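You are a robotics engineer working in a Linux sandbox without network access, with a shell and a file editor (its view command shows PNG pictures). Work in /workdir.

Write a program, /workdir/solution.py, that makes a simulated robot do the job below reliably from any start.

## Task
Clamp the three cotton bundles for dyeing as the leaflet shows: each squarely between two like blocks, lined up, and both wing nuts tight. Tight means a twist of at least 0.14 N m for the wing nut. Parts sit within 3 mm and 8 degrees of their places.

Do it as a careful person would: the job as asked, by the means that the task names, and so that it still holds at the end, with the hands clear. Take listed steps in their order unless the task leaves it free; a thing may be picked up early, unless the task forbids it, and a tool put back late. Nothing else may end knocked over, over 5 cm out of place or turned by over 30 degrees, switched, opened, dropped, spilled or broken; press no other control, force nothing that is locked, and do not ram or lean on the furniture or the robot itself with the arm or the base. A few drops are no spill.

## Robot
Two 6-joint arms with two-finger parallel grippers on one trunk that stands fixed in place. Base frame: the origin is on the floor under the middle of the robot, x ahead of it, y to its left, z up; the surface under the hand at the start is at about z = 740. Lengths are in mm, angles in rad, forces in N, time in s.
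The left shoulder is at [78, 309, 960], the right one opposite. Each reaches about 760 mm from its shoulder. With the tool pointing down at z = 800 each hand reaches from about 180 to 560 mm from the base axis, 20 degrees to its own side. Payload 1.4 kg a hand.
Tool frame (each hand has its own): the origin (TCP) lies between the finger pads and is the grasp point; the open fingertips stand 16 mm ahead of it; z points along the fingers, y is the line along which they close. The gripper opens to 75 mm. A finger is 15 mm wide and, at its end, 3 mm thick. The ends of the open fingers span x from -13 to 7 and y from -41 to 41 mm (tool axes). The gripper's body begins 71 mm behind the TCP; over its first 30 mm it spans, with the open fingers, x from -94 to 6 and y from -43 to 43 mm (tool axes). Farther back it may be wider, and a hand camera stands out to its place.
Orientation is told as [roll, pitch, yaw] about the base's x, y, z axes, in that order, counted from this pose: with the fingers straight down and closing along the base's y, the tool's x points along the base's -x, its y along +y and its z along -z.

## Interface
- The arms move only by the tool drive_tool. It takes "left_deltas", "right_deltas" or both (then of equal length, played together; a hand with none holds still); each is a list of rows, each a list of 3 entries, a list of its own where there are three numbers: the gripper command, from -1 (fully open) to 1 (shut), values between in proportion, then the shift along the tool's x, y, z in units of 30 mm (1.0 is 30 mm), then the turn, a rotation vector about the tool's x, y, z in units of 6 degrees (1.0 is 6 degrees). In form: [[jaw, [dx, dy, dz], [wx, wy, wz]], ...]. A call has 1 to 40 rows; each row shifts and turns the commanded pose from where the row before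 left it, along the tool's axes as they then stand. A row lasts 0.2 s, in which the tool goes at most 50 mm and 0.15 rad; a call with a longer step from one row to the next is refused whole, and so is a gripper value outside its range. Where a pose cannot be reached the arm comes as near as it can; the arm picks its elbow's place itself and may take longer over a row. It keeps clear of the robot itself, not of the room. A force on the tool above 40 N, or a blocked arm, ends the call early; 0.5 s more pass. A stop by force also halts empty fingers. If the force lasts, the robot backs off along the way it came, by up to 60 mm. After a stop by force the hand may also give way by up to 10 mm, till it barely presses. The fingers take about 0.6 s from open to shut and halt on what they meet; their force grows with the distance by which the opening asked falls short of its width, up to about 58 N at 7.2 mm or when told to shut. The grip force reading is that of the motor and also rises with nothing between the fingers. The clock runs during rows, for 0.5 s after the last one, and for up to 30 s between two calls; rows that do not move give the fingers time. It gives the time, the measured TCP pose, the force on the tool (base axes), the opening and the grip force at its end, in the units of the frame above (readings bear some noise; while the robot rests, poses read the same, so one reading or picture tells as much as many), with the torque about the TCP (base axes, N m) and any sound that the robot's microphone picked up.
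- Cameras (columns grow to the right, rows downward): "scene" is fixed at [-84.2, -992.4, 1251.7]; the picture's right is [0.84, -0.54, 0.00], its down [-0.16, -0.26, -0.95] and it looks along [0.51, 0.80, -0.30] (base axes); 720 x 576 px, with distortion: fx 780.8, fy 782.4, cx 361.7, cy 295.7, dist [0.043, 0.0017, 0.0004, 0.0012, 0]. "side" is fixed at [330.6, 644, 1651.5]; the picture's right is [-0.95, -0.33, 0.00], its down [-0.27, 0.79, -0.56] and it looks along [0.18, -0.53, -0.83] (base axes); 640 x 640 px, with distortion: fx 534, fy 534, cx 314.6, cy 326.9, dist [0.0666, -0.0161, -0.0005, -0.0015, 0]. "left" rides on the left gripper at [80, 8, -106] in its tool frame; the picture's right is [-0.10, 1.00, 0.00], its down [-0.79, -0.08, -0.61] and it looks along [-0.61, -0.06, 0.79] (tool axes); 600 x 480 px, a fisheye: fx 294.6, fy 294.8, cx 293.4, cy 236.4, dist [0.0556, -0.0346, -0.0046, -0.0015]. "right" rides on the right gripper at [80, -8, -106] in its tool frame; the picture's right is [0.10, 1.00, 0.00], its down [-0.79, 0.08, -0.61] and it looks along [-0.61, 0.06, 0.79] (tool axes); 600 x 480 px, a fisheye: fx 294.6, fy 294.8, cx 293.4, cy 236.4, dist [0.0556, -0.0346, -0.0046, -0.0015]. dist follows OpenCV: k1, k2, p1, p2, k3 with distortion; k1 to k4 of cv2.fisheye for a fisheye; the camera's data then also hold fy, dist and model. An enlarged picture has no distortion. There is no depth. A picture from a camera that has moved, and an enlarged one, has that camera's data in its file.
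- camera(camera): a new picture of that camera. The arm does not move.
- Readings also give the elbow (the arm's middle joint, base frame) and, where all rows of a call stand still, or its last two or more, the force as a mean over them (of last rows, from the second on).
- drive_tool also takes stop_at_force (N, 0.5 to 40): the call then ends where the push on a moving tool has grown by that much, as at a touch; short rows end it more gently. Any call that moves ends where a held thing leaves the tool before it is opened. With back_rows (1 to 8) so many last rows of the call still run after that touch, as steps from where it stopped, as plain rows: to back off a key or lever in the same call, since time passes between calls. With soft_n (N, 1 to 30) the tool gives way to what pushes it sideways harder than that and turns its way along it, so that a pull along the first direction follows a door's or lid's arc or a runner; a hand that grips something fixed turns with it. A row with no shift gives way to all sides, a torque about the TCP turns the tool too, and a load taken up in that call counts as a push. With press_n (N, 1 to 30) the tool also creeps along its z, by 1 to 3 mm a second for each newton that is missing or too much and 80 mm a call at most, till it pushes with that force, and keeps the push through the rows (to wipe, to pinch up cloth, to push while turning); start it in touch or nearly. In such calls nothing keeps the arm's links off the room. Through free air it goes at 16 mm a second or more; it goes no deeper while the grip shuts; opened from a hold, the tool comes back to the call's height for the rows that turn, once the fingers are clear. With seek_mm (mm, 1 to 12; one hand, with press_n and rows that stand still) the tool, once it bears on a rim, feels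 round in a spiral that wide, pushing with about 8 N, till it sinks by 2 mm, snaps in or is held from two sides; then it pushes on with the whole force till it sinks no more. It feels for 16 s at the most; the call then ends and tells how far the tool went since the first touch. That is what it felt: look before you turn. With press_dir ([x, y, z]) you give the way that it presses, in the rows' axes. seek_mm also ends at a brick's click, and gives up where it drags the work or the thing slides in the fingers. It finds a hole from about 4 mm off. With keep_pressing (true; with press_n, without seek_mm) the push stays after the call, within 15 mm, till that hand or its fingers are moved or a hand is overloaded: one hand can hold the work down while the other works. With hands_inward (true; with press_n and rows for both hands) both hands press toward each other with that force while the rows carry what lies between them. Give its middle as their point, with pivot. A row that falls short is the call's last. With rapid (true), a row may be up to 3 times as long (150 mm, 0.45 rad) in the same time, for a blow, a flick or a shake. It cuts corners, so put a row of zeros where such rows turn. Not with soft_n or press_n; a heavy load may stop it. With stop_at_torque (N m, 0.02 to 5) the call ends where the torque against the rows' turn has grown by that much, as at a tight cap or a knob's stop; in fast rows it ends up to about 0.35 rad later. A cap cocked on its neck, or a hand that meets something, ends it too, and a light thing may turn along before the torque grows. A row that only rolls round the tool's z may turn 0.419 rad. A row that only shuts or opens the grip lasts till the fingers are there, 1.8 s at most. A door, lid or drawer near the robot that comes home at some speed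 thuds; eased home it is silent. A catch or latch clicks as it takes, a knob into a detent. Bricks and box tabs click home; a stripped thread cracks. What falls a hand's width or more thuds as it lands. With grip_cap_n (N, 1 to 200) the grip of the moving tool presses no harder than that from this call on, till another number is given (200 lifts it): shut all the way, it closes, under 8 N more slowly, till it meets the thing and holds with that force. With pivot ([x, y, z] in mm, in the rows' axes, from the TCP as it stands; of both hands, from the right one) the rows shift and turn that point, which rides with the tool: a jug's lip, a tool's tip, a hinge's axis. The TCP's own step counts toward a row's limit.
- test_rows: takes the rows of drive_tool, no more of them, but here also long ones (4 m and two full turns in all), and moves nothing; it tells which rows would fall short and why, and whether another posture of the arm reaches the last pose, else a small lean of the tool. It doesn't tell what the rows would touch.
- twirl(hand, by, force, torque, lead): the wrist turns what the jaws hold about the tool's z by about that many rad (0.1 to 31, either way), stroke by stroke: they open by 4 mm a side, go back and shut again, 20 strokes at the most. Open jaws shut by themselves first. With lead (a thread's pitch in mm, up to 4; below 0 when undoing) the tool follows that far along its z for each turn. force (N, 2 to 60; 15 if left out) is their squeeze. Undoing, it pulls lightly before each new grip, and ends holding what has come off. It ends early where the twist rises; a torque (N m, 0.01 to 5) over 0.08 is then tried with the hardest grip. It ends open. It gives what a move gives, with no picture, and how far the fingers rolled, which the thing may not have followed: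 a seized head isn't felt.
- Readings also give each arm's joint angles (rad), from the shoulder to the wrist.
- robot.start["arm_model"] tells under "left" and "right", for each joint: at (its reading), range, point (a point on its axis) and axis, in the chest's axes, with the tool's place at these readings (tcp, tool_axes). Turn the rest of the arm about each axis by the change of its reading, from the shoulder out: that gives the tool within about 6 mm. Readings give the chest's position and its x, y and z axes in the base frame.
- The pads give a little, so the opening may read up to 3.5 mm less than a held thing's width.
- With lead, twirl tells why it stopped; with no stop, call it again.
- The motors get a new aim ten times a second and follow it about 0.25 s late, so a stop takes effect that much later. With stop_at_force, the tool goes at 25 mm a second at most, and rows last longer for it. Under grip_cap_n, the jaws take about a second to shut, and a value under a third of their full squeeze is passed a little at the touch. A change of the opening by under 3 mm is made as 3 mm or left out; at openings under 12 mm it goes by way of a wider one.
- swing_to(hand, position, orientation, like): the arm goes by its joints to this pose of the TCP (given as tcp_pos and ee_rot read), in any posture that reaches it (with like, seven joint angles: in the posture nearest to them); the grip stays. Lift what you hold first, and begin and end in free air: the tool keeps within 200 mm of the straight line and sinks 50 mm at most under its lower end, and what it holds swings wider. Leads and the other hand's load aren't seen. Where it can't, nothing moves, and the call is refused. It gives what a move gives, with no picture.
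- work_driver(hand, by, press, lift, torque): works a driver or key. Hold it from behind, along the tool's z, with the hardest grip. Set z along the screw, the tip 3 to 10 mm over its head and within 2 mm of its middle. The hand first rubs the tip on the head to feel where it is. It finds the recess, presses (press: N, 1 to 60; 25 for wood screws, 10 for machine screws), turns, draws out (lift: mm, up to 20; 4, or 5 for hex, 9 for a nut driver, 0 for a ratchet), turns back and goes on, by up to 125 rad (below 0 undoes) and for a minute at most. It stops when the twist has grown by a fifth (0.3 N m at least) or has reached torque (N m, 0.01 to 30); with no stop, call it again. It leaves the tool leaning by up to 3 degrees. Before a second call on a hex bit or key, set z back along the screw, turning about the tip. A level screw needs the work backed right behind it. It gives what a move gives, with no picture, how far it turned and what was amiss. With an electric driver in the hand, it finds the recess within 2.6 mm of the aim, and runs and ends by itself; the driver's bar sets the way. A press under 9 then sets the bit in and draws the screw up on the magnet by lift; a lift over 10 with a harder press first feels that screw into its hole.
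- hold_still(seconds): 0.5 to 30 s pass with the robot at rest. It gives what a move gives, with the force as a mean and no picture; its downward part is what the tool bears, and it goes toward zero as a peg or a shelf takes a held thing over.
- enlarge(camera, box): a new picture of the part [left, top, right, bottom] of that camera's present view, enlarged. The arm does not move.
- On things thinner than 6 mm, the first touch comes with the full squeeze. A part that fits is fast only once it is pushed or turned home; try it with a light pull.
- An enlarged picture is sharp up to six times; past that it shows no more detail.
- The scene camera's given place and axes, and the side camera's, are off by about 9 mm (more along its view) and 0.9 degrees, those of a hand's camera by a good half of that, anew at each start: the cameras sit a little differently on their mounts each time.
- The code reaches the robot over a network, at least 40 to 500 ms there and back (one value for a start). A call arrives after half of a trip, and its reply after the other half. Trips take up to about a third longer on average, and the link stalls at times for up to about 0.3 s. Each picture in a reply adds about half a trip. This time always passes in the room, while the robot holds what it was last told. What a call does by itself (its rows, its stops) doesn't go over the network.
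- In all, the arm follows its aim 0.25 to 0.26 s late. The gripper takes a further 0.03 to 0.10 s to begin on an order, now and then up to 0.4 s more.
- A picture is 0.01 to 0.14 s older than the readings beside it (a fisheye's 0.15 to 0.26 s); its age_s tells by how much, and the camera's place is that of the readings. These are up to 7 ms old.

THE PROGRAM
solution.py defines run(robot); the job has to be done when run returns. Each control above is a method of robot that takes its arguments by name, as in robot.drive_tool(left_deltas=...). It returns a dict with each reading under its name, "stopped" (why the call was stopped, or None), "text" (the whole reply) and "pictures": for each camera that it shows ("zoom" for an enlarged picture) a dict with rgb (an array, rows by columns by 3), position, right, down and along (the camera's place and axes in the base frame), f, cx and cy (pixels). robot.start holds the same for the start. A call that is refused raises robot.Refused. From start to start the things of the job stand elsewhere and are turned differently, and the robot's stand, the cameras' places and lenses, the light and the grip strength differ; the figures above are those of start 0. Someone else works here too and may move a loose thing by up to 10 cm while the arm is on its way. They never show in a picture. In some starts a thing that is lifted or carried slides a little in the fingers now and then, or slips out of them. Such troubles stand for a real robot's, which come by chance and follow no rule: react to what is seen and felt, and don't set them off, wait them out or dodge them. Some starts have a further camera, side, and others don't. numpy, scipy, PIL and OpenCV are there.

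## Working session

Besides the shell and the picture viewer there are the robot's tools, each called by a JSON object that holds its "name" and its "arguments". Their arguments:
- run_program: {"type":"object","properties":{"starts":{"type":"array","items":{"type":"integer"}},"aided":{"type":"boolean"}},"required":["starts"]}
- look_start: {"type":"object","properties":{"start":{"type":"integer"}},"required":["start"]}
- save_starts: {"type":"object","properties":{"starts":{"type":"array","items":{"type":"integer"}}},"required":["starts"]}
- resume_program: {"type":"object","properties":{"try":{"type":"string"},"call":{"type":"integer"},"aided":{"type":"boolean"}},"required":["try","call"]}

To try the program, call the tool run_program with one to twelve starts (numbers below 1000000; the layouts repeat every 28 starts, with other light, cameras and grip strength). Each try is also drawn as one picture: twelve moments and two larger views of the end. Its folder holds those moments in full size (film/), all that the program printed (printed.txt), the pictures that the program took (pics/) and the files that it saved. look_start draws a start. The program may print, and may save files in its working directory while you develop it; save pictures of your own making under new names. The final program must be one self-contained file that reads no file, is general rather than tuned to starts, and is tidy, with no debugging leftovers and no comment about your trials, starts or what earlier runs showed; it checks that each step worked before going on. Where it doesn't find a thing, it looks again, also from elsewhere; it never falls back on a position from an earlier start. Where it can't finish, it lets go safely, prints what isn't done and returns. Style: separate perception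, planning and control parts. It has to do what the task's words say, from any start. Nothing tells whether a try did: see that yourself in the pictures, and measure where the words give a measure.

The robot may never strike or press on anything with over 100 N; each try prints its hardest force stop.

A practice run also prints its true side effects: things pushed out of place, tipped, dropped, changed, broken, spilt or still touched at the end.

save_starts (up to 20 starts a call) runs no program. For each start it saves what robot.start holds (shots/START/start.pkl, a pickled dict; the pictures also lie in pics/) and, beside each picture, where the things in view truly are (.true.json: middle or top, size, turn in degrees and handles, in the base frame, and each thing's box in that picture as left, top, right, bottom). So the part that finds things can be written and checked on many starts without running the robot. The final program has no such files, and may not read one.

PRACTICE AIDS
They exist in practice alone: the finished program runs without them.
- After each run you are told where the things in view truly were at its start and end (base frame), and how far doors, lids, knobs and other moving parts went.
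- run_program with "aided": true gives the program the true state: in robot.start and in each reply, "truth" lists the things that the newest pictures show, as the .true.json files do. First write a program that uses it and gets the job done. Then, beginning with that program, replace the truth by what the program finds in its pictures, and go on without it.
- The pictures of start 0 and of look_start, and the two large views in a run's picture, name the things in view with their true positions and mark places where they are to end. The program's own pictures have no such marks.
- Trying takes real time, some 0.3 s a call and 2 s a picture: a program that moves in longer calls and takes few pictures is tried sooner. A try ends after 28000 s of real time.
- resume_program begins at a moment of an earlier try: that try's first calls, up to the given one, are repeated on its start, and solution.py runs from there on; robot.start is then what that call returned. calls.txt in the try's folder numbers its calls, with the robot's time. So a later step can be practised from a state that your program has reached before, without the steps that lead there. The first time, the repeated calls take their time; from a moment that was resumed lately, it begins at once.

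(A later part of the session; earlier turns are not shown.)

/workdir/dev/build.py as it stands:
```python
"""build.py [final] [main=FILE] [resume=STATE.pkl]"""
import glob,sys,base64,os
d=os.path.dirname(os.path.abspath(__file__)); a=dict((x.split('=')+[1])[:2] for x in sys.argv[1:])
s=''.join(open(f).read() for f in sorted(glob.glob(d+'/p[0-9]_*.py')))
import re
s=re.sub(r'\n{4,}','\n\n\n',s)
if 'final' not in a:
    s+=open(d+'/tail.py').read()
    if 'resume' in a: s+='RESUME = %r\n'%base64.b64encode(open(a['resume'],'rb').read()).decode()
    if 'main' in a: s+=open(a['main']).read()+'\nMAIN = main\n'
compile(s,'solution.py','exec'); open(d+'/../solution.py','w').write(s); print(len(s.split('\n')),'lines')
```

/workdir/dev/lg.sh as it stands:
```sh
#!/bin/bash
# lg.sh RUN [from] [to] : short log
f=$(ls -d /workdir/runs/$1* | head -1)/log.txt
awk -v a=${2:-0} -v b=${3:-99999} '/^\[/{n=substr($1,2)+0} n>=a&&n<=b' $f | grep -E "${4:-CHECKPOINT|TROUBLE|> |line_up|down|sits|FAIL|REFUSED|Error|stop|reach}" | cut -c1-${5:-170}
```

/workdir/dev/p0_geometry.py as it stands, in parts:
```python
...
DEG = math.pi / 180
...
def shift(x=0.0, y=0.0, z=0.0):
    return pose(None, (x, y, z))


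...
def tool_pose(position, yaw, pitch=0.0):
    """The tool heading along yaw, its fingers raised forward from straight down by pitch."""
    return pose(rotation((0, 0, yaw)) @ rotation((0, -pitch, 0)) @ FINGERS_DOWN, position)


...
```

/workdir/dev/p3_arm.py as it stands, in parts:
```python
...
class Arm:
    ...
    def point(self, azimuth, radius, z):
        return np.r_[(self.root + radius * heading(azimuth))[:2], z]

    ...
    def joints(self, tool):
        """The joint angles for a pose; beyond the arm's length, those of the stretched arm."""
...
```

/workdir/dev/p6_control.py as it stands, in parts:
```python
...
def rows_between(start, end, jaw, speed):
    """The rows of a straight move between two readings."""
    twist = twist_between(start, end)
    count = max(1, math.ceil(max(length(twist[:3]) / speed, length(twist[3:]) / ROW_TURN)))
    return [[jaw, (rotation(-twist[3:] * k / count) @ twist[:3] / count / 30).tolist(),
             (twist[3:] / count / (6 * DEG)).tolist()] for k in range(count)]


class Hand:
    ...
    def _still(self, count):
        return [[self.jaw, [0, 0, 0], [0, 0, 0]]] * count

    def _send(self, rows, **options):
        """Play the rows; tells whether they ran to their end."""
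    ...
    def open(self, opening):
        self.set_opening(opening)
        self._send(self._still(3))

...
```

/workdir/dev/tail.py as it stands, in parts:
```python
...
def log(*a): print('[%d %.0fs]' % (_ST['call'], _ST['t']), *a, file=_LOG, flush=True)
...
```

View /workdir/m.png

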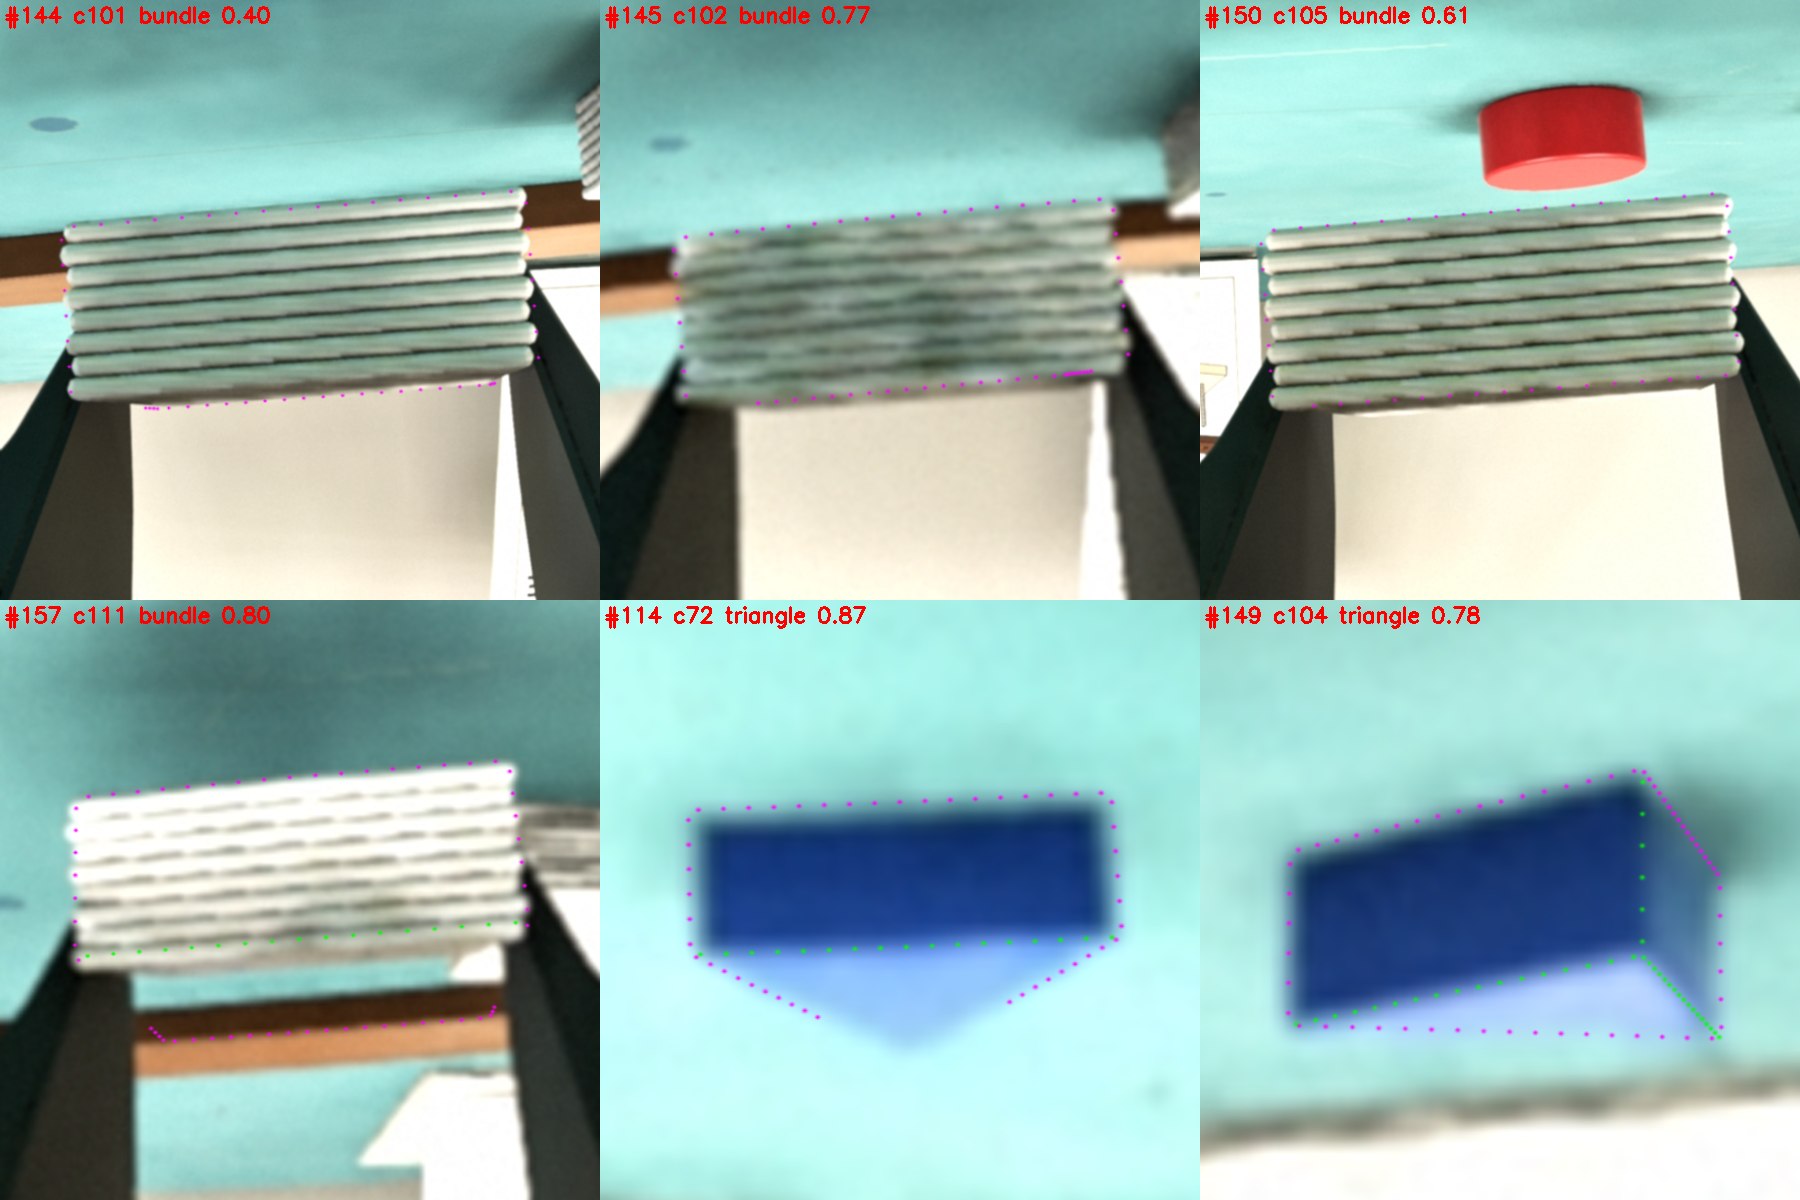

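```bash
cd /workdir; dev/lg.sh 011_start21 100 260 'CHECKPOINT|TROUBLE in [its]|> |line_up|sits|down|measure.*bundle.* d 1' 200 | head -75
```

```text
[100 234s]   line_up (-2.0 0.4 0.3|0.1 0.2 -0.3)
[103 237s]   line_up (1.4 -0.3 -0.0|-0.1 0.2 -0.1)
[106 240s]   line_up (-0.2 -0.2 -0.6|0.3 -0.4 0.2)
[107 243s]   down (-0.4 1.6 2.3|-0.5 0.1 0.0)
[111 247s]   sits lower square block (1.0 0.2 4.0|-0.6 -6.2 -0.3)
[111 247s] CHECKPOINT fill lower square block
[111 247s] > take square4 left
[118 259s] > insert square4 lower square block
[121 262s]   line_up (0.7 -0.2 2.0|0.1 0.1 0.4)
[124 265s]   line_up (0.1 0.8 -0.6|-0.1 -0.1 0.2)
[127 268s]   line_up (-0.1 -0.3 0.4|0.4 -0.3 0.0)
[128 272s]   down (-0.9 1.9 0.8|-0.3 0.2 0.1)
[132 276s]   sits lower square block (-0.6 0.0 1.7|-0.6 0.7 0.1)
[132 276s] CHECKPOINT fill lower triangle block
[132 276s] > take triangle5 left
[138 294s] > insert triangle5 lower triangle block
[142 304s]   line_up (1.7 -3.4 1.0|0.2 0.9 0.3)
[144 308s] TROUBLE in insert the base is not where it was
[144 308s] > recover
[144 308s] > set_down triangle5 
[151 325s] CHECKPOINT fill lower triangle block
[151 325s] > take triangle5 left
[157 335s] > insert triangle5 lower triangle block
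[160 346s] TROUBLE in insert the base is not where it was
[160 346s] > recover
[160 346s] > set_down triangle5 
[167 363s] CHECKPOINT fill lower triangle block
[167 363s] > relay triangle2 
[167 363s] > take triangle2 left
[173 378s] > set_down triangle2 
[179 390s] CHECKPOINT fill lower triangle block
[179 390s] > take triangle2 left
[185 403s] > insert triangle2 lower triangle block
[188 408s]   line_up (-2.8 0.8 0.8|1.1 0.7 0.6)
[190 412s]   measure #178 bundle 6 OK sup 0.80 shown 1.00 d 182 (-0.4 0.3 -0.3|0.1 0.4 -0.1) err [-6.9 -2.2  0.4] -0.4
[191 412s]   line_up (-0.6 0.3 -0.1|0.4 0.2 -0.2)
[193 416s]   measure #184 bundle 6 OK sup 0.82 shown 1.00 d 182 (-0.2 -0.2 -0.1|0.1 0.1 -0.2) err [-6.9 -2.2  0.4] -0.4
[194 416s]   line_up (0.0 -0.3 -0.4|0.1 -0.0 0.1)
[195 419s]   down (1.3 -0.1 2.0|-0.1 -0.4 -0.3)
[199 422s]   sits lower triangle block (-0.4 0.9 -0.2|-0.3 -0.1 0.3)
[199 422s] CHECKPOINT fill bundle on the round block
[199 422s] > take bundle6 left
[201 431s]   measure #194 bundle 6 OK sup 0.96 shown 1.00 d 188 (0.8 -0.7 0.4|-1.0 -0.5 0.2) err [-7.4 -1.8  0.5] -0.2
[205 440s]   measure #199 bundle 6 OK sup 0.57 shown 0.77 d 154 (-1.5 -0.4 -1.3|1.1 0.1 0.4) onbase est (200.0 -7.9 43.9 yaw -109.5 tilt 1.1) true (200.0 -9.4 44.0 yaw -20.0 tilt 0.0) 0
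[205 440s] > insert bundle6 bundle on the round block
[208 446s]   measure #202 bundle 6 OK sup 0.60 shown 0.77 d 154 (0.0 0.9 -0.9|0.1 -0.4 -0.4) onbase est (-73.7 0.6 64.0 yaw -90.4 tilt 0.8) true (-74.8 0.7 65.0 yaw -1.0 tilt 0.0) 1
[208 446s]   line_up (-0.6 2.3 1.0|0.7 -0.4 -0.4)
[211 449s]   measure #205 bundle 6 OK sup 0.60 shown 0.75 d 154 (0.2 0.2 -0.3|-0.1 0.1 0.2) onbase est (-76.7 0.3 38.2 yaw -89.7 tilt 0.2) true (-77.8 1.2 40.0 yaw 0.0 tilt 0.0) 1
[211 449s]   line_up (-0.3 -0.7 0.2|-0.1 0.2 0.3)
[214 452s]   measure #208 bundle 6 OK sup 0.64 shown 0.74 d 154 (-0.0 0.2 -0.2|-0.0 0.0 0.0) onbase est (-76.3 -0.8 38.2 yaw -89.8 tilt 0.2) true (-77.9 0.2 40.0 yaw 0.0 tilt 0.0) 1
[214 452s]   line_up (0.8 -0.3 0.2|-0.2 0.0 0.2)
[217 455s]   measure #211 bundle 6 OK sup 0.64 shown 0.75 d 154 (0.0 0.1 -0.1|0.0 0.0 0.0) onbase est (-75.5 -0.3 37.7 yaw -90.2 tilt 0.3) true (-76.9 0.0 39.0 yaw -1.0 tilt 0.0) 1
[217 455s]   line_up (0.3 0.5 -0.3|-0.2 -0.1 -0.2)
[220 459s]   measure #214 bundle 6 OK sup 0.63 shown 0.73 d 154 (0.0 0.3 -0.2|0.1 -0.1 -0.1) onbase est (-76.3 0.1 37.3 yaw -90.0 tilt 0.4) true (-77.8 1.2 39.0 yaw -1.0 tilt 0.0) 1
[220 459s]   line_up (-0.1 -0.3 -0.7|0.3 -0.1 -0.0)
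[221 462s]   down (-2.7 0.5 -0.5|-0.0 0.1 -0.0)
[225 465s]   measure #217 bundle 6 OK sup 0.83 shown 0.97 d 190 (1.9 0.1 -1.3|0.9 -0.5 -0.4) onbase est (-75.6 0.8 26.4 yaw -90.5 tilt 0.9) true (-77.8 1.2 28.0 yaw -1.0 tilt 0.0) 0
[225 465s]   sits bundle on the round block (-0.8 0.4 -1.6|0.8 -0.4 -0.5)
[225 465s] CHECKPOINT fill bundle on the square block
[225 465s] > take bundle7 left
[227 472s]   measure #218 bundle 7 OK sup 0.95 shown 1.00 d 183 (-0.8 -0.7 0.1|0.4 1.2 -0.8) err [-8.  -2.6  0.4] -0.5
[231 481s]   measure #223 bundle 7 OK sup 0.61 shown 0.77 d 154 (1.1 -2.3 -1.1|-1.7 0.4 -0.1) onbase est (311.9 8.2 43.3 yaw 91.8 tilt 1.8) true (310.7 5.5 43.0 yaw 2.0 tilt 0.0) 0
[231 481s] > insert bundle7 bundle on the square block
[233 487s] TROUBLE in insert the base is not where it was
[233 487s] > recover
[233 487s] > set_down bundle7 
[236 493s]   measure #229 bundle 7 OK sup 0.63 shown 0.77 d 154 (-0.1 -1.1 -0.8|-0.1 0.0 -0.0) onbase est (309.1 8.1 44.2 yaw 92.0 tilt 0.9) true (308.5 4.8 46.0 yaw 2.0 tilt 0.0) 2
[239 500s] CHECKPOINT fill bundle on the square block
[239 500s] > take bundle7 left
[241 501s]   measure #230 bundle 7 OK sup 0.95 shown 1.00 d 184 (-2.7 0.7 0.4|0.2 0.8 -0.2) err [-6.1 -2.3  0. ] 0.1
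[245 510s]   measure #235 bundle 7 OK sup 0.61 shown 0.76 d 154 (0.8 -1.0 -1.4|-1.9 0.4 0.2) onbase est (308.9 6.7 41.7 yaw 91.7 tilt 1.8) true (308.2 2.8 42.0 yaw 1.0 tilt 0.0) 0
[245 510s] > insert bundle7 bundle on the square block
[247 516s] TROUBLE in insert the base is not where it was
[247 516s] > recover
[247 516s] > set_down bundle7 
```

```bash
cd /workdir/dev; cat > m_track.py <<'E'
def main(job):
    arm=job.scene.arms[0]; hand=job.hands[arm]; cmd=arm.read.copy(); R=[]
    def go(T,rest,speed=36,tag=''):
        nonlocal cmd
        rows=(rows_between(cmd,T,-1.0,speed) if T is not cmd else [])+hand._still(rest)
        hand._send(rows); cmd=T; R.append((tag,T,arm.read.copy(),hand.reply))
        log(tag,'err',(arm.read-T)[:3,3],'joints err',np.round((arm.joints(arm.read)-arm.joints(T))/DEG,2).tolist())
    P=tool_pose(arm.point(0,420,860),0,14*DEG)
    go(P,0,tag='far'); go(cmd,1,tag='rest'); go(cmd,3,tag='rest'); go(cmd,10,tag='rest')
    for ax in range(3):
        for d in (-10,-10,.5,.5,.5,.5,1,1,2,4,-.5,-.5,-.5,-1,-1,-2,10):
            go(shift(*(np.eye(3)[ax]*d))@cmd,1,4,'xyz'[ax]+' %g'%d)
        go(cmd,10,tag='rest')
    _pickle.dump(R,open('track.pkl','wb'))
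E
python build.py main=m_track.py
```

```text
1706 lines
```

{"name": "run_program", "arguments": {"starts": [21]}}

```text
start 21: the program ran to its end; ended at 79 s after 58 calls; force stops 0; side effects: none; picture: runs/012_start21/film.png
truly, at the start (base frame, mm): dye clamp base middle [363.0, 205.0, 784.0], turned -81.0 degrees; round resist block middle [304.0, 409.0, 748.0], turned 117.0 degrees; round resist block middle [406.0, 547.0, 748.0], turned -23.0 degrees; folded cotton bundle middle [386.0, 6.0, 750.0], turned -101.0 degrees; square resist block middle [272.0, 519.0, 748.0], turned 111.0 degrees; square resist block middle [514.0, 560.0, 748.0], turned -133.0 degrees; folded cotton bundle middle [418.0, -101.0, 750.0], turned -79.0 degrees; triangle resist block middle [456.0, 649.0, 748.0], turned -36.0 degrees; triangle resist block middle [421.0, 445.0, 748.0], turned -55.0 degrees; folded cotton bundle middle [533.0, -161.0, 750.0], turned -105.0 degrees; clamp bar middle [524.0, 73.0, 746.0], turned 90.0 degrees; wing nut middle [277.0, -48.0, 750.0], turned -101.0 degrees; wing nut middle [341.0, -73.0, 750.0], turned -63.0 degrees
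truly, at the end (base frame, mm): dye clamp base middle [363.0, 205.0, 784.0], turned -81.0 degrees; round resist block middle [304.0, 409.0, 748.0], turned 117.0 degrees; round resist block middle [406.0, 547.0, 748.0], turned -23.0 degrees; folded cotton bundle middle [386.0, 6.0, 750.0], turned -101.0 degrees; square resist block middle [272.0, 519.0, 748.0], turned 111.0 degrees; square resist block middle [514.0, 560.0, 748.0], turned -133.0 degrees; folded cotton bundle middle [418.0, -101.0, 750.0], turned -79.0 degrees; triangle resist block middle [456.0, 649.0, 748.0], turned -36.0 degrees; triangle resist block middle [421.0, 445.0, 748.0], turned -55.0 degrees; folded cotton bundle middle [533.0, -161.0, 750.0], turned -105.0 degrees; clamp bar middle [524.0, 73.0, 746.0], turned 90.0 degrees; wing nut middle [277.0, -48.0, 750.0], turned -101.0 degrees; wing nut middle [341.0, -73.0, 750.0], turned -63.0 degrees; dye clamp leaflet middle [760.0, 198.0, 873.0], turned -93.0 degrees
calls 58 sim 78.7 cpu 0 missing ['round', 'square', 'triangle', 'round', 'square', 'triangle', 'bundle', 'bundle', 'bundle', 'bar', 'base', 'nut', 'nut']
```

```bash
cd /workdir; grep 'joints err' runs/012_start21/log.txt | cut -c1-120
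```

```text
[1 3s] far err [-0.4 -0.7  0.2] joints err [0.02, 0.07, -0.18, 0.3, -0.35, -0.24]
[2 4s] rest err [-0.3 -0.7  0.1] joints err [0.02, 0.1, -0.2, 0.29, -0.35, -0.24]
[3 5s] rest err [-0.3 -0.7  0.1] joints err [0.02, -0.0, -0.03, 0.11, -0.35, -0.24]
[4 8s] rest err [-0.2 -0.7  0.1] joints err [0.02, 0.02, -0.06, 0.12, -0.35, -0.24]
[5 9s] x -10 err [ 0.3 -0.5 -1.3] joints err [0.04, 0.43, -0.38, 0.26, -0.34, -0.21]
[6 11s] x -10 err [-0.3 -0.4 -1.1] joints err [0.06, 0.29, -0.19, 0.21, -0.33, -0.17]
[7 12s] x 0.5 err [-0.3 -0.4 -0.8] joints err [0.06, 0.16, -0.07, 0.1, -0.31, -0.11]
[8 13s] x 0.5 err [-0.8 -0.3 -0.8] joints err [0.08, 0.06, 0.09, 0.04, -0.32, -0.13]
[9 14s] x 0.5 err [ 0.3 -0.1  0.3] joints err [0.1, 0.06, -0.16, 0.13, -0.34, -0.21]
[10 15s] x 0.5 err [-0.1 -0.1  0.3] joints err [0.1, -0.03, -0.03, 0.08, -0.34, -0.21]
[11 16s] x 1 err [0.5 0.1 0.7] joints err [0.13, -0.03, -0.12, 0.05, -0.35, -0.24]
[12 18s] x 1 err [ 0.5 -0.2 -0.1] joints err [0.09, 0.13, -0.18, 0.07, -0.34, -0.2]
[13 19s] x 2 err [ 0.2 -0.2 -0.1] joints err [0.09, -0.03, 0.08, -0.14, -0.34, -0.2]
[14 20s] x 4 err [ 0.5 -0.4 -0.3] joints err [0.06, 0.04, 0.01, -0.15, -0.33, -0.17]
[15 21s] x -0.5 err [ 0.8 -0.5 -0.3] joints err [0.05, 0.11, -0.09, -0.11, -0.34, -0.21]
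[16 23s] x -0.5 err [ 1.3 -0.5 -0.3] joints err [0.05, 0.21, -0.25, -0.05, -0.34, -0.21]
[17 24s] x -0.5 err [ 0.2 -0.4 -0.6] joints err [0.06, 0.15, -0.1, 0.03, -0.33, -0.17]
[18 25s] x -1 err [ 0.  -0.5 -1.1] joints err [0.05, 0.25, -0.14, 0.08, -0.32, -0.16]
[19 26s] x -1 err [-0.1 -0.5 -0.7] joints err [0.05, 0.2, -0.15, 0.15, -0.32, -0.16]
[20 27s] x -2 err [-0.1 -0.4 -1.4] joints err [0.06, 0.35, -0.23, 0.18, -0.34, -0.22]
[21 29s] x 10 err [ 0.5 -0.2  0.3] joints err [0.09, 0.0, -0.07, -0.03, -0.34, -0.19]
[22 32s] rest err [ 0.6 -0.2  0.3] joints err [0.09, 0.02, -0.1, -0.01, -0.34, -0.19]
[23 33s] y -10 err [ 0.6  0.3 -0.1] joints err [0.16, 0.15, -0.21, 0.07, -0.35, -0.26]
[24 35s] y -10 err [0.5 0.5 0.2] joints err [0.18, -0.01, -0.03, -0.07, -0.35, -0.29]
[25 36s] y 0.5 err [0.5 0.  0.2] joints err [0.11, -0.0, -0.04, -0.07, -0.34, -0.22]
[26 37s] y 0.5 err [0.6 0.1 0.2] joints err [0.13, 0.02, -0.07, -0.06, -0.31, -0.13]
[27 38s] y 0.5 err [ 0.6 -0.4  0.2] joints err [0.06, 0.02, -0.08, -0.05, -0.3, -0.06]
[28 39s] y 0.5 err [ 0.7 -0.1  0.4] joints err [0.1, 0.03, -0.13, -0.0, -0.31, -0.1]
[29 40s] y 1 err [0.6 0.  0.3] joints err [0.12, 0.01, -0.08, -0.03, -0.3, -0.06]
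[30 42s] y 1 err [ 0.6 -0.3  0.1] joints err [0.08, 0.03, -0.06, -0.07, -0.26, 0.09]
[31 43s] y 2 err [ 0.8 -0.3  0.3] joints err [0.05, 0.06, -0.16, -0.0, -0.2, 0.11]
[32 44s] y 4 err [0.9 0.4 0.3] joints err [0.08, 0.08, -0.2, 0.02, -0.05, 0.03]
[33 45s] y -0.5 err [0.9 0.9 0.3] joints err [0.15, 0.08, -0.19, 0.02, -0.06, -0.03]
[34 46s] y -0.5 err [ 0.4  0.6 -0.3] joints err [0.11, 0.12, -0.12, 0.02, -0.08, -0.1]
[35 47s] y -0.5 err [ 0.4  1.1 -0.2] joints err [0.18, 0.11, -0.13, 0.03, -0.1, -0.17]
[36 48s] y -1 err [ 0.   1.  -0.2] joints err [0.18, -0.03, 0.09, -0.11, -0.19, -0.29]
[37 50s] y -1 err [0.6 1.  0.3] joints err [0.18, 0.06, -0.17, 0.06, -0.2, -0.35]
[38 51s] y -2 err [0.6 0.8 0.1] joints err [0.16, 0.08, -0.14, 0.02, -0.19, -0.32]
[39 52s] y 10 err [ 0.   0.2 -0.4] joints err [0.03, 0.1, -0.06, 0.04, 0.02, 0.08]
[40 55s] rest err [ 0.   0.2 -0.4] joints err [0.03, 0.1, -0.06, 0.04, 0.02, 0.08]
[41 57s] z -10 err [-0.4  0.5  1.1] joints err [0.07, -0.1, -0.11, 0.29, 0.02, 0.1]
[42 58s] z -10 err [0.1 0.5 1.4] joints err [0.07, -0.08, -0.21, 0.31, 0.02, 0.1]
[43 59s] z 0.5 err [0.1 0.5 0.9] joints err [0.07, -0.04, -0.16, 0.22, 0.02, 0.1]
[44 60s] z 0.5 err [0.1 0.6 0.5] joints err [0.08, -0.01, -0.11, 0.14, 0.02, 0.09]
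[45 62s] z 0.5 err [0.1 0.6 0. ] joints err [0.08, 0.04, -0.06, 0.04, 0.02, 0.09]
[46 63s] z 0.5 err [0.3 0.5 0.1] joints err [0.07, 0.07, -0.14, 0.09, 0.02, 0.1]
[47 64s] z 1 err [ 0.5  0.7 -0.5] joints err [0.1, 0.16, -0.14, -0.0, 0.02, 0.07]
[48 65s] z 1 err [ 0.3  0.5 -0.8] joints err [0.07, 0.19, -0.12, 0.01, 0.01, 0.04]
[49 66s] z 2 err [-0.1  0.7 -1.1] joints err [0.1, 0.13, 0.05, -0.1, 0.0, 0.02]
[50 68s] z 4 err [-0.1  0.8 -1.5] joints err [0.11, 0.16, 0.1, -0.18, 0.01, 0.06]
[51 69s] z -0.5 err [ 0.   0.9 -0.9] joints err [0.13, 0.13, -0.0, -0.05, 0.01, 0.05]
[52 70s] z -0.5 err [-0.1  1.  -0.7] joints err [0.14, 0.1, 0.01, -0.03, 0.01, 0.03]
[53 71s] z -0.5 err [-0.1  1.  -0.2] joints err [0.14, 0.06, -0.05, 0.07, 0.01, 0.03]
[54 72s] z -1 err [0.2 0.8 0.2] joints err [0.11, 0.09, -0.2, 0.19, 0.01, 0.06]
[55 73s] z -1 err [0.  1.  0.7] joints err [0.14, 0.01, -0.19, 0.26, 0.01, 0.03]
[56 74s] z -2 err [-0.3  0.5  0.8] joints err [0.07, -0.06, -0.1, 0.24, 0.01, 0.04]
[57 76s] z 10 err [-0.1  0.6 -2. ] joints err [0.08, 0.29, -0.0, -0.1, 0.0, 0.03]
[58 79s] rest err [ 0.   0.6 -1.8] joints err [0.08, 0.2, 0.11, -0.23, 0.01, 0.03]
```

```bash
cd /workdir; dev/lg.sh 011_start21 95 132 'drive|line_up|down'; dev/lg.sh 011_start21 206 225 'drive|line_up|down'
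```

```text
[95 230s] drive_tool left 34  [362.8, 206.9, 807.9] F [0.32, 0.14, 0.64] T [0.01, 0.01, 0.02] w 32.3 26.6 
[97 230s]   line_up (3.4 -1.0 0.5|0.6 0.4 0.5)
[98 234s] drive_tool left 5  [363.6, 212.2, 782.6] F [-0.16, 0.34, 0.76] T [0.01, 0.0, -0.02] w 32.3 25.8 
[100 234s]   line_up (-2.0 0.4 0.3|0.1 0.2 -0.3)
[101 237s] drive_tool left 5  [363.2, 209.1, 782.5] F [0.13, 0.4, 0.84] T [0.0, -0.01, -0.01] w 32.3 26.2 
[103 237s]   line_up (1.4 -0.3 -0.0|-0.1 0.2 -0.1)
[104 240s] drive_tool left 5  [363.2, 211.2, 782.0] F [-0.16, 0.35, 0.78] T [-0.01, 0.02, 0.0] w 32.3 25.8 
[106 240s]   line_up (-0.2 -0.2 -0.6|0.3 -0.4 0.2)
[107 243s] drive_tool left 5  [363.4, 210.8, 775.7] F [-1.79, 2.81, 14.41] T [-0.23, -0.04, -0.03] w 32.5 26.6 
[107 243s]   down (-0.4 1.6 2.3|-0.5 0.1 0.0)
[108 245s] drive_tool left 3  [363.5, 210.0, 772.7] F [-0.41, 0.73, 3.14] T [0.03, -0.01, -0.03] w 45.4 0.2 
[109 247s] drive_tool left 6  [363.7, 209.7, 815.8] F [-0.13, 0.09, -0.66] T [0.01, -0.04, 0.0] w 45.4 0.2 
[112 250s] drive_tool left 5  [364.6, 209.8, 822.3] F [-0.29, 0.23, 1.09] T [0.0, 0.0, 0.02] w 55.4 0.1 
[115 254s] drive_tool left 6  [365.1, 209.6, 776.5] F [-0.47, 0.23, 0.37] T [0.01, -0.03, -0.01] w 55.4 0.0 
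[116 258s] drive_tool left 6 {'grip_cap_n': 30} [364.9, 209.0, 775.9] F [-0.27, 0.01, -0.06] T [0.04, 0.02, 0.02] w 32.3 31.1 
[117 259s] drive_tool left 6  [364.6, 208.7, 819.0] F [0.34, 0.13, -1.07] T [0.02, -0.02, -0.04] w 32.3 31.5 
[119 262s] drive_tool left 5  [363.9, 207.6, 810.0] F [0.4, 0.41, 0.65] T [0.03, 0.01, 0.0] w 32.3 31.2 
[121 262s]   line_up (0.7 -0.2 2.0|0.1 0.1 0.4)
[122 265s] drive_tool left 5  [365.0, 208.1, 782.4] F [0.02, 0.47, 0.48] T [0.03, 0.02, -0.03] w 32.3 31.4 
[124 265s]   line_up (0.1 0.8 -0.6|-0.1 -0.1 0.2)
[125 268s] drive_tool left 5  [363.7, 208.1, 783.3] F [-0.13, 0.54, 0.87] T [-0.01, 0.02, 0.02] w 32.3 31.5 
[127 268s]   line_up (-0.1 -0.3 0.4|0.4 -0.3 0.0)
[128 272s] drive_tool left 5  [363.8, 208.7, 774.4] F [-1.32, 0.52, 7.16] T [0.04, 0.07, -0.02] w 32.3 31.5 
[128 272s]   down (-0.9 1.9 0.8|-0.3 0.2 0.1)
[129 274s] drive_tool left 3  [363.4, 208.4, 771.8] F [-0.09, 0.22, 1.21] T [0.02, 0.02, 0.03] w 45.3 0.1 
[130 276s] drive_tool left 6  [363.4, 208.9, 816.4] F [0.4, -0.07, -0.95] T [-0.03, 0.03, -0.01] w 45.3 0.0 
[206 446s] drive_tool left 20  [354.0, 280.1, 824.1] F [-1.42, -0.09, 0.32] T [0.05, 0.02, 0.02] w 51.6 14.9 
[208 446s]   line_up (-0.6 2.3 1.0|0.7 -0.4 -0.4)
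[209 449s] drive_tool left 5  [353.3, 282.5, 798.5] F [0.15, 0.04, 0.46] T [-0.01, -0.02, -0.03] w 51.6 15.7 
[211 449s]   line_up (-0.3 -0.7 0.2|-0.1 0.2 0.3)
[212 452s] drive_tool left 5  [352.0, 281.9, 798.8] F [-0.69, -0.05, 0.37] T [0.01, -0.01, -0.01] w 51.6 15.4 
[214 452s]   line_up (0.8 -0.3 0.2|-0.2 0.0 0.2)
[215 455s] drive_tool left 5  [352.8, 281.5, 798.4] F [0.06, 0.13, 0.47] T [0.02, 0.02, 0.02] w 51.6 15.3 
[217 455s]   line_up (0.3 0.5 -0.3|-0.2 -0.1 -0.2)
[218 459s] drive_tool left 5  [353.0, 282.6, 797.8] F [-0.78, 0.16, 0.4] T [0.0, 0.01, 0.01] w 51.6 15.3 
[220 459s]   line_up (-0.1 -0.3 -0.7|0.3 -0.1 -0.0)
[221 462s] drive_tool left 5  [353.6, 281.6, 788.4] F [-0.04, 0.05, 0.83] T [-0.01, 0.03, 0.0] w 51.6 15.6 
[221 462s]   down (-2.7 0.5 -0.5|-0.0 0.1 -0.0)
[222 463s] drive_tool left 3  [353.7, 281.7, 788.1] F [0.09, 0.06, 0.46] T [-0.02, 0.01, -0.01] w 63.6 0.1 
[223 465s] drive_tool left 6  [353.6, 282.0, 832.1] F [0.09, 0.08, -0.96] T [-0.03, 0.02, 0.02] w 63.6 0.0 
```

```bash
cd /workdir; ls; ls dev runs; wc -l dev/*.py; cat dev/p0_geometry.py dev/p1_shapes.py
```

```text
dev
dump.py
layouts.py
m.png
m_scene.png
m_side.png
pics
runs
shots
solution.py
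start0
dev:
build.py
cal.pkl
cal2.pkl
common.py
e1.py
e2.py
e3.py
e4.py
fitview.py
g1.py
g10.py
g11.py
g12.py
g2.py
g3.py
g4.py
g5.py
g6.py
g7.py
g8.py
g9.py
kin.py
lg.sh
lib.py
m_track.py
mont.py
p0_geometry.py
p1_shapes.py
p2_vision.py
p3_arm.py
p4_scene.py
p5_plan.py
p6_control.py
p7_job.py
t_cam.py
t_draw.py
t_leaf.py
t_plan.py
t_replay.py
tail.py
v0.py

runs:
003_start0
004_start0
005_start0
005_start22
005_start7
006_start14
007_start22
008_start22
009_start0
009_start12
009_start26
010_start0
010_start13
011_start0
011_start13
011_start21
012_start21
    11 dev/build.py
    40 dev/common.py
    22 dev/e1.py
    34 dev/e2.py
    22 dev/e3.py
    23 dev/e4.py
    22 dev/fitview.py
     7 dev/g1.py
    26 dev/g10.py
    42 dev/g11.py
    31 dev/g12.py
    33 dev/g2.py
    21 dev/g3.py
    12 dev/g4.py
    28 dev/g5.py
    32 dev/g6.py
     9 dev/g7.py
     7 dev/g8.py
    40 dev/g9.py
    25 dev/kin.py
    17 dev/lib.py
    14 dev/m_track.py
    12 dev/mont.py
   111 dev/p0_geometry.py
   176 dev/p1_shapes.py
   299 dev/p2_vision.py
   219 dev/p3_arm.py
   188 dev/p4_scene.py
   223 dev/p5_plan.py
    95 dev/p6_control.py
   276 dev/p7_job.py
    36 dev/t_cam.py
    17 dev/t_draw.py
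    13 dev/t_leaf.py
    40 dev/t_plan.py
    43 dev/t_replay.py
   103 dev/tail.py
    45 dev/v0.py
  2414 total
"""Clamp three cotton bundles between like resist blocks, as the dye clamp's leaflet shows.

The file has five parts: geometry, shapes of the parts, perception, planning and control,
and the job itself.  Lengths are in mm, angles in rad; a pose is a 4 x 4 matrix.
"""
import functools
import itertools
import math
from dataclasses import dataclass, field

import cv2
import numpy as np
from scipy.ndimage import gaussian_filter1d
from scipy.spatial import ConvexHull
from scipy.spatial.transform import Rotation

# ======================================================================================
# Geometry
# ======================================================================================

TABLE_Z = 740.0
DEG = math.pi / 180
FINGERS_DOWN = np.diag([-1.0, 1.0, -1.0])


def rotation(vector):
    return cv2.Rodrigues(np.asarray(vector, float))[0]


def rotation_vector(matrix):
    return Rotation.from_matrix(matrix).as_rotvec()


def pose(rot=None, position=(0, 0, 0)):
    out = np.eye(4)
    if rot is not None:
        out[:3, :3] = rot
    out[:3, 3] = position
    return out


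def shift(x=0.0, y=0.0, z=0.0):
    return pose(None, (x, y, z))


def turn(x=0.0, y=0.0, z=0.0):
    return pose(rotation((x, y, z)))


def level_pose(x, y, z, yaw):
    return pose(rotation((0, 0, yaw)), (x, y, z))


def tool_pose(position, yaw, pitch=0.0):
    """The tool heading along yaw, its fingers raised forward from straight down by pitch."""
    return pose(rotation((0, 0, yaw)) @ rotation((0, -pitch, 0)) @ FINGERS_DOWN, position)


def inverse(t):
    return pose(t[:3, :3].T, -t[:3, :3].T @ t[:3, 3])


def apply(t, points):
    return np.asarray(points, float) @ t[:3, :3].T + t[:3, 3]


def twist_pose(twist):
    return pose(rotation(twist[3:]), twist[:3])


def twist_between(a, b):
    """The shift and turn, in a's axes, that lead from pose a to pose b."""
    step = inverse(a) @ b
    return np.r_[step[:3, 3], rotation_vector(step[:3, :3])]


def adjoint(t):
    """The matrix that takes a twist in the axes of pose t to the axes in which t is given."""
    out = np.zeros((6, 6))
    out[:3, :3] = out[3:, 3:] = t[:3, :3]
    out[:3, 3:] = np.cross(t[:3, 3], t[:3, :3].T).T
    return out


def blend(a, b, share):
    return a @ twist_pose(twist_between(a, b) * share)


def yaw_of(t):
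    return math.atan2(t[1, 0], t[0, 0])


def tilt_of(t):
    return math.acos(min(1.0, abs(t[2, 2])))


def wrap(angle, period=2 * math.pi):
    return (angle + period / 2) % period - period / 2


def heading(yaw):
    return np.array([math.cos(yaw), math.sin(yaw), 0.0])


def length(vector):
    return float(np.linalg.norm(vector))


def unit(vectors):
    return vectors / (np.linalg.norm(vectors, axis=-1, keepdims=True) + 1e-12)



# ======================================================================================
# Shapes
# ======================================================================================

class Solid:
    """A convex body with sample points along its edges; a bevel takes so much off the sharp ones."""

    def __init__(self, vertices, spacing=2.5, bevel=0.0):
        self.vertices = np.asarray(vertices, float)
        hull = ConvexHull(self.vertices)
        self.planes = np.unique(hull.equations.round(5), axis=0)
        points, tangents, normals = [], [], []
        for face, (corners, neighbours) in enumerate(zip(hull.simplices, hull.neighbors)):
            for k, other in enumerate(neighbours):
                pair = hull.equations[[face, other], :3]
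                if other < face or pair[0] @ pair[1] > 0.99999:
                    continue
                a, b = self.vertices[np.delete(corners, k)]
                count = max(1, round(length(b - a) / spacing))
                points += [a + (b - a) * (i + 0.5) / count for i in range(count)]
                tangents += [unit(b - a)] * count
                normals += [pair] * count
        self.points, self.tangents, self.normals = map(np.array, (points, tangents, normals))
        self.sharp = (self.normals[:, 0] * self.normals[:, 1]).sum(1) < 0.75
        self.points -= bevel * unit(self.normals.sum(1)) * self.sharp[:, None]

    def distance(self, points):
        """About how far the points lie outside; negative inside."""
        return (points @ self.planes[:, :3].T + self.planes[:, 3]).max(-1)

    def hides(self, eye, points, margin):
        """Which of the lines of sight from the eye to the points pass through the body."""
        at_eye = self.planes[:, :3] @ eye + self.planes[:, 3] - margin
        slope = (points - eye) @ self.planes[:, :3].T
        cross = -at_eye / np.where(np.abs(slope) < 1e-9, 1e-9, slope)
        enter = np.where(slope < 0, cross, 0).max(1)
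        leave = np.where(slope >= 0, cross, 1).min(1)
        return enter < np.minimum(leave, 1)


def polygon(corners, radius, centre=(0, 0), phase=0.0):
    angles = phase + np.arange(corners) * 2 * math.pi / corners
    return np.c_[np.cos(angles), np.sin(angles)] * radius + centre


def circle(radius, centre=(0, 0), corners=32):
    return polygon(corners, radius * (1 + 4 / corners ** 2), centre)


def rectangle(x, y, centre=(0, 0)):
    return np.array([(x, y), (-x, y), (-x, -y), (x, -y)]) / 2 + centre


def triangle(side, centre=(0, 0)):
    return polygon(3, side / math.sqrt(3), centre, math.pi / 2)


def loft(lower, bottom, upper, top, spacing=2.5, bevel=0.0):
    return Solid([(*corner, bottom) for corner in lower] + [(*corner, top) for corner in upper], spacing, bevel)


def prism(outline, bottom, top, spacing=2.5, bevel=0.0):
    return loft(outline, bottom, outline, top, spacing, bevel)


def rim(outline, z, spacing=2.5):
    """Rows of point and tangent along the rim of a recess in an upper face."""
    solid = prism(outline, z - 5, z, spacing)
    return np.c_[solid.points, solid.tangents][solid.points[:, 2] > z - 1e-6]


@dataclass(eq=False)
class Shape:
    """A kind of thing.  A part's origin is the middle of its underside."""
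    name: str
    solids: list
    symmetry: float = 2 * math.pi        # the least turn about z that leaves it alike
    rims: list = field(default_factory=list)
    rods: list = field(default_factory=list)        # upright steel: x, y, bottom, top, radius
    coloured: int = 1                    # so many of the solids have the thing's own colour

    def __post_init__(self):
        self.bodies = self.solids + [prism(circle(r, (x, y), 8), bottom, top) for x, y, bottom, top, r in self.rods]
        self.corners = np.vstack([body.vertices for body in self.bodies])
        self.points = np.vstack([body.points for body in self.bodies])
        self.height = float(self.corners[:, 2].max())
        self.radius = float(np.linalg.norm(self.corners[:, :2], axis=1).max())

    def edges(self, eye):
        """Rows for the edges seen from the eye: point, tangent, way out of the outline, rod's radius."""
        rows = [np.c_[points, np.zeros((len(points), 4))] for points in self.rims]
        for index, solid in enumerate(self.solids):
            facing = np.einsum('nk,nfk->nf', unit(eye - solid.points), solid.normals)
            outline = (facing > 0).sum(1) == 1
            outward = solid.normals.sum(1) * outline[:, None] * (index < self.coloured)
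            seen = outline | (solid.sharp & (facing.min(1) > 0.08))
            rows.append(np.c_[solid.points, solid.tangents, outward, np.zeros(len(seen))][seen])
        rows = np.vstack(rows)
        if len(self.bodies) > 1:
            rows = rows[~self.hides(eye, rows[:, :3])]
        rods = [(x, y, z, 0, 0, 1, 0, 0, 0, r) for x, y, bottom, top, r in self.rods
                for z in np.arange(bottom + 5, top - 3, 2.0)]
        return np.vstack([rows, np.reshape(rods, (-1, 10))])

    def likenesses(self):
        """Turns about z that leave the shape alike; a dozen for a round one."""
        step = max(self.symmetry, math.pi / 6)
        return [turn(z=k * step) for k in range(round(2 * math.pi / step))]

    def turned_like(self, place, wanted):
        """The shape at this place, under the pose that is turned most nearly like the wanted one."""
        angle = yaw_of(inverse(place) @ wanted)
        return place @ turn(z=angle - wrap(angle, self.symmetry))

    def hides(self, eye, points, margin=-0.2):
        return np.any([body.hides(eye, points, margin) for body in self.bodies], axis=0)

    def distance(self, points):
        return np.min([body.distance(points) for body in self.bodies], axis=0)


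BOARD_TOP, POCKET_FLOOR, STUD_TOP = 16.0, 12.0, 87.5
STUDS = (-130.0, 130.0)
POCKETS = {'round': (-76.0, 0.0), 'square': (0.0, 0.0), 'triangle': (76.0, -4.0)}
WING = [(5.0, 1.0), (13.1, 4.8), (18.0, 11.2), (18.0, 15.4), (15.6, 20.0), (10.5, 19.2), (5.0, 8.0)]

BASE = Shape(
    'base',
    [prism(rectangle(300, 72), 1, BOARD_TOP, 4)]
    + [loft(circle(2.9, (x, 0), 12), STUD_TOP - 2, circle(1.9, (x, 0), 12), STUD_TOP) for x in STUDS],
    rims=[rim(circle(19.6, POCKETS['round']), BOARD_TOP),
          rim(rectangle(34.4, 34.4, POCKETS['square']), BOARD_TOP, 3),
          rim(triangle(45.6, POCKETS['triangle']), BOARD_TOP, 3)],
    rods=[(x, 0, BOARD_TOP, STUD_TOP - 2, 2.9) for x in STUDS])
BLOCKS = [Shape('round', [prism(circle(18.85, corners=48), 0, 16, bevel=0.3)], DEG),
          Shape('square', [prism(rectangle(33, 33), 0, 16, bevel=0.3)], math.pi / 2),
          Shape('triangle', [prism(triangle(43.3), 0, 16, bevel=0.3)], 2 * math.pi / 3)]
BUNDLE = Shape('bundle', [prism(rectangle(52, 52), 0, 20, 3)], math.pi / 2)
BAR = Shape('bar', [prism(rectangle(300, 40), 0, 12, 3)], math.pi,
            [rim(circle(3.7, (x, 0), 20), 12) for x in STUDS])
NUT = Shape(
    'nut',
    [prism(circle(9.45), 0.5, 2.0), loft(circle(6.66, corners=24), 2.0, circle(6.15, corners=24), 10.2, 1.6)]
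    + [Solid([(side * x, y, z) for x, z in WING for y in (-1.6, 1.6)], 1.6) for side in (-1, 1)],
    math.pi, [rim(circle(3.48), 10.2)], coloured=0)

# Cuts through a finger in the tool's frame: z, back x, front x, thickness.
FINGER = [(16.0, -6.5, 6.5, 2.5), (-12.8, -31.8, 7.8, 6.3), (-51.0, -65.0, 9.0, 21.3)]
FINGER_ROOT = [(-12.8, -38.0, 7.8, 6.3), (-42.0, -96.0, 9.0, 20.0), (-70.0, -96.0, 9.0, 26.0)]
WIDEST_OPENING = 75
PALM = Shape('palm', [prism(rectangle(107, 130, (-42.5, 0)), -102, -58, 12)])
WRIST_AND_CAMERA = [prism(rectangle(90, 80, (-44, 0)), -200, -102, 20), prism(rectangle(30, 46, (86, 0)), -127, -94, 10)]


def finger_solids(opening, cuts, spacing):
    return [Solid([(x, side * (opening / 2 + y), z) for z, back, front, thickness in pair
                   for x in (back, front) for y in (0, thickness)], spacing)
            for side in (-1, 1) for pair in zip(cuts, cuts[1:])]


@functools.lru_cache(maxsize=None)
def finger_shape(opening):
    """Both fingers as the hand's camera sees them, in the tool's frame."""
    solids = finger_solids(opening, FINGER, 2.5)
    for solid in solids:
        solid.sharp[:] = False
    return Shape('finger', solids, coloured=len(solids))


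@functools.lru_cache(maxsize=None)
def gripper_shape(opening):
    """The room that the whole hand takes, in the tool's frame."""
    fingers = finger_solids(opening, FINGER[:2], 7) + finger_solids(opening, FINGER_ROOT, 14)
    return Shape('gripper', fingers + PALM.solids + WRIST_AND_CAMERA)
```

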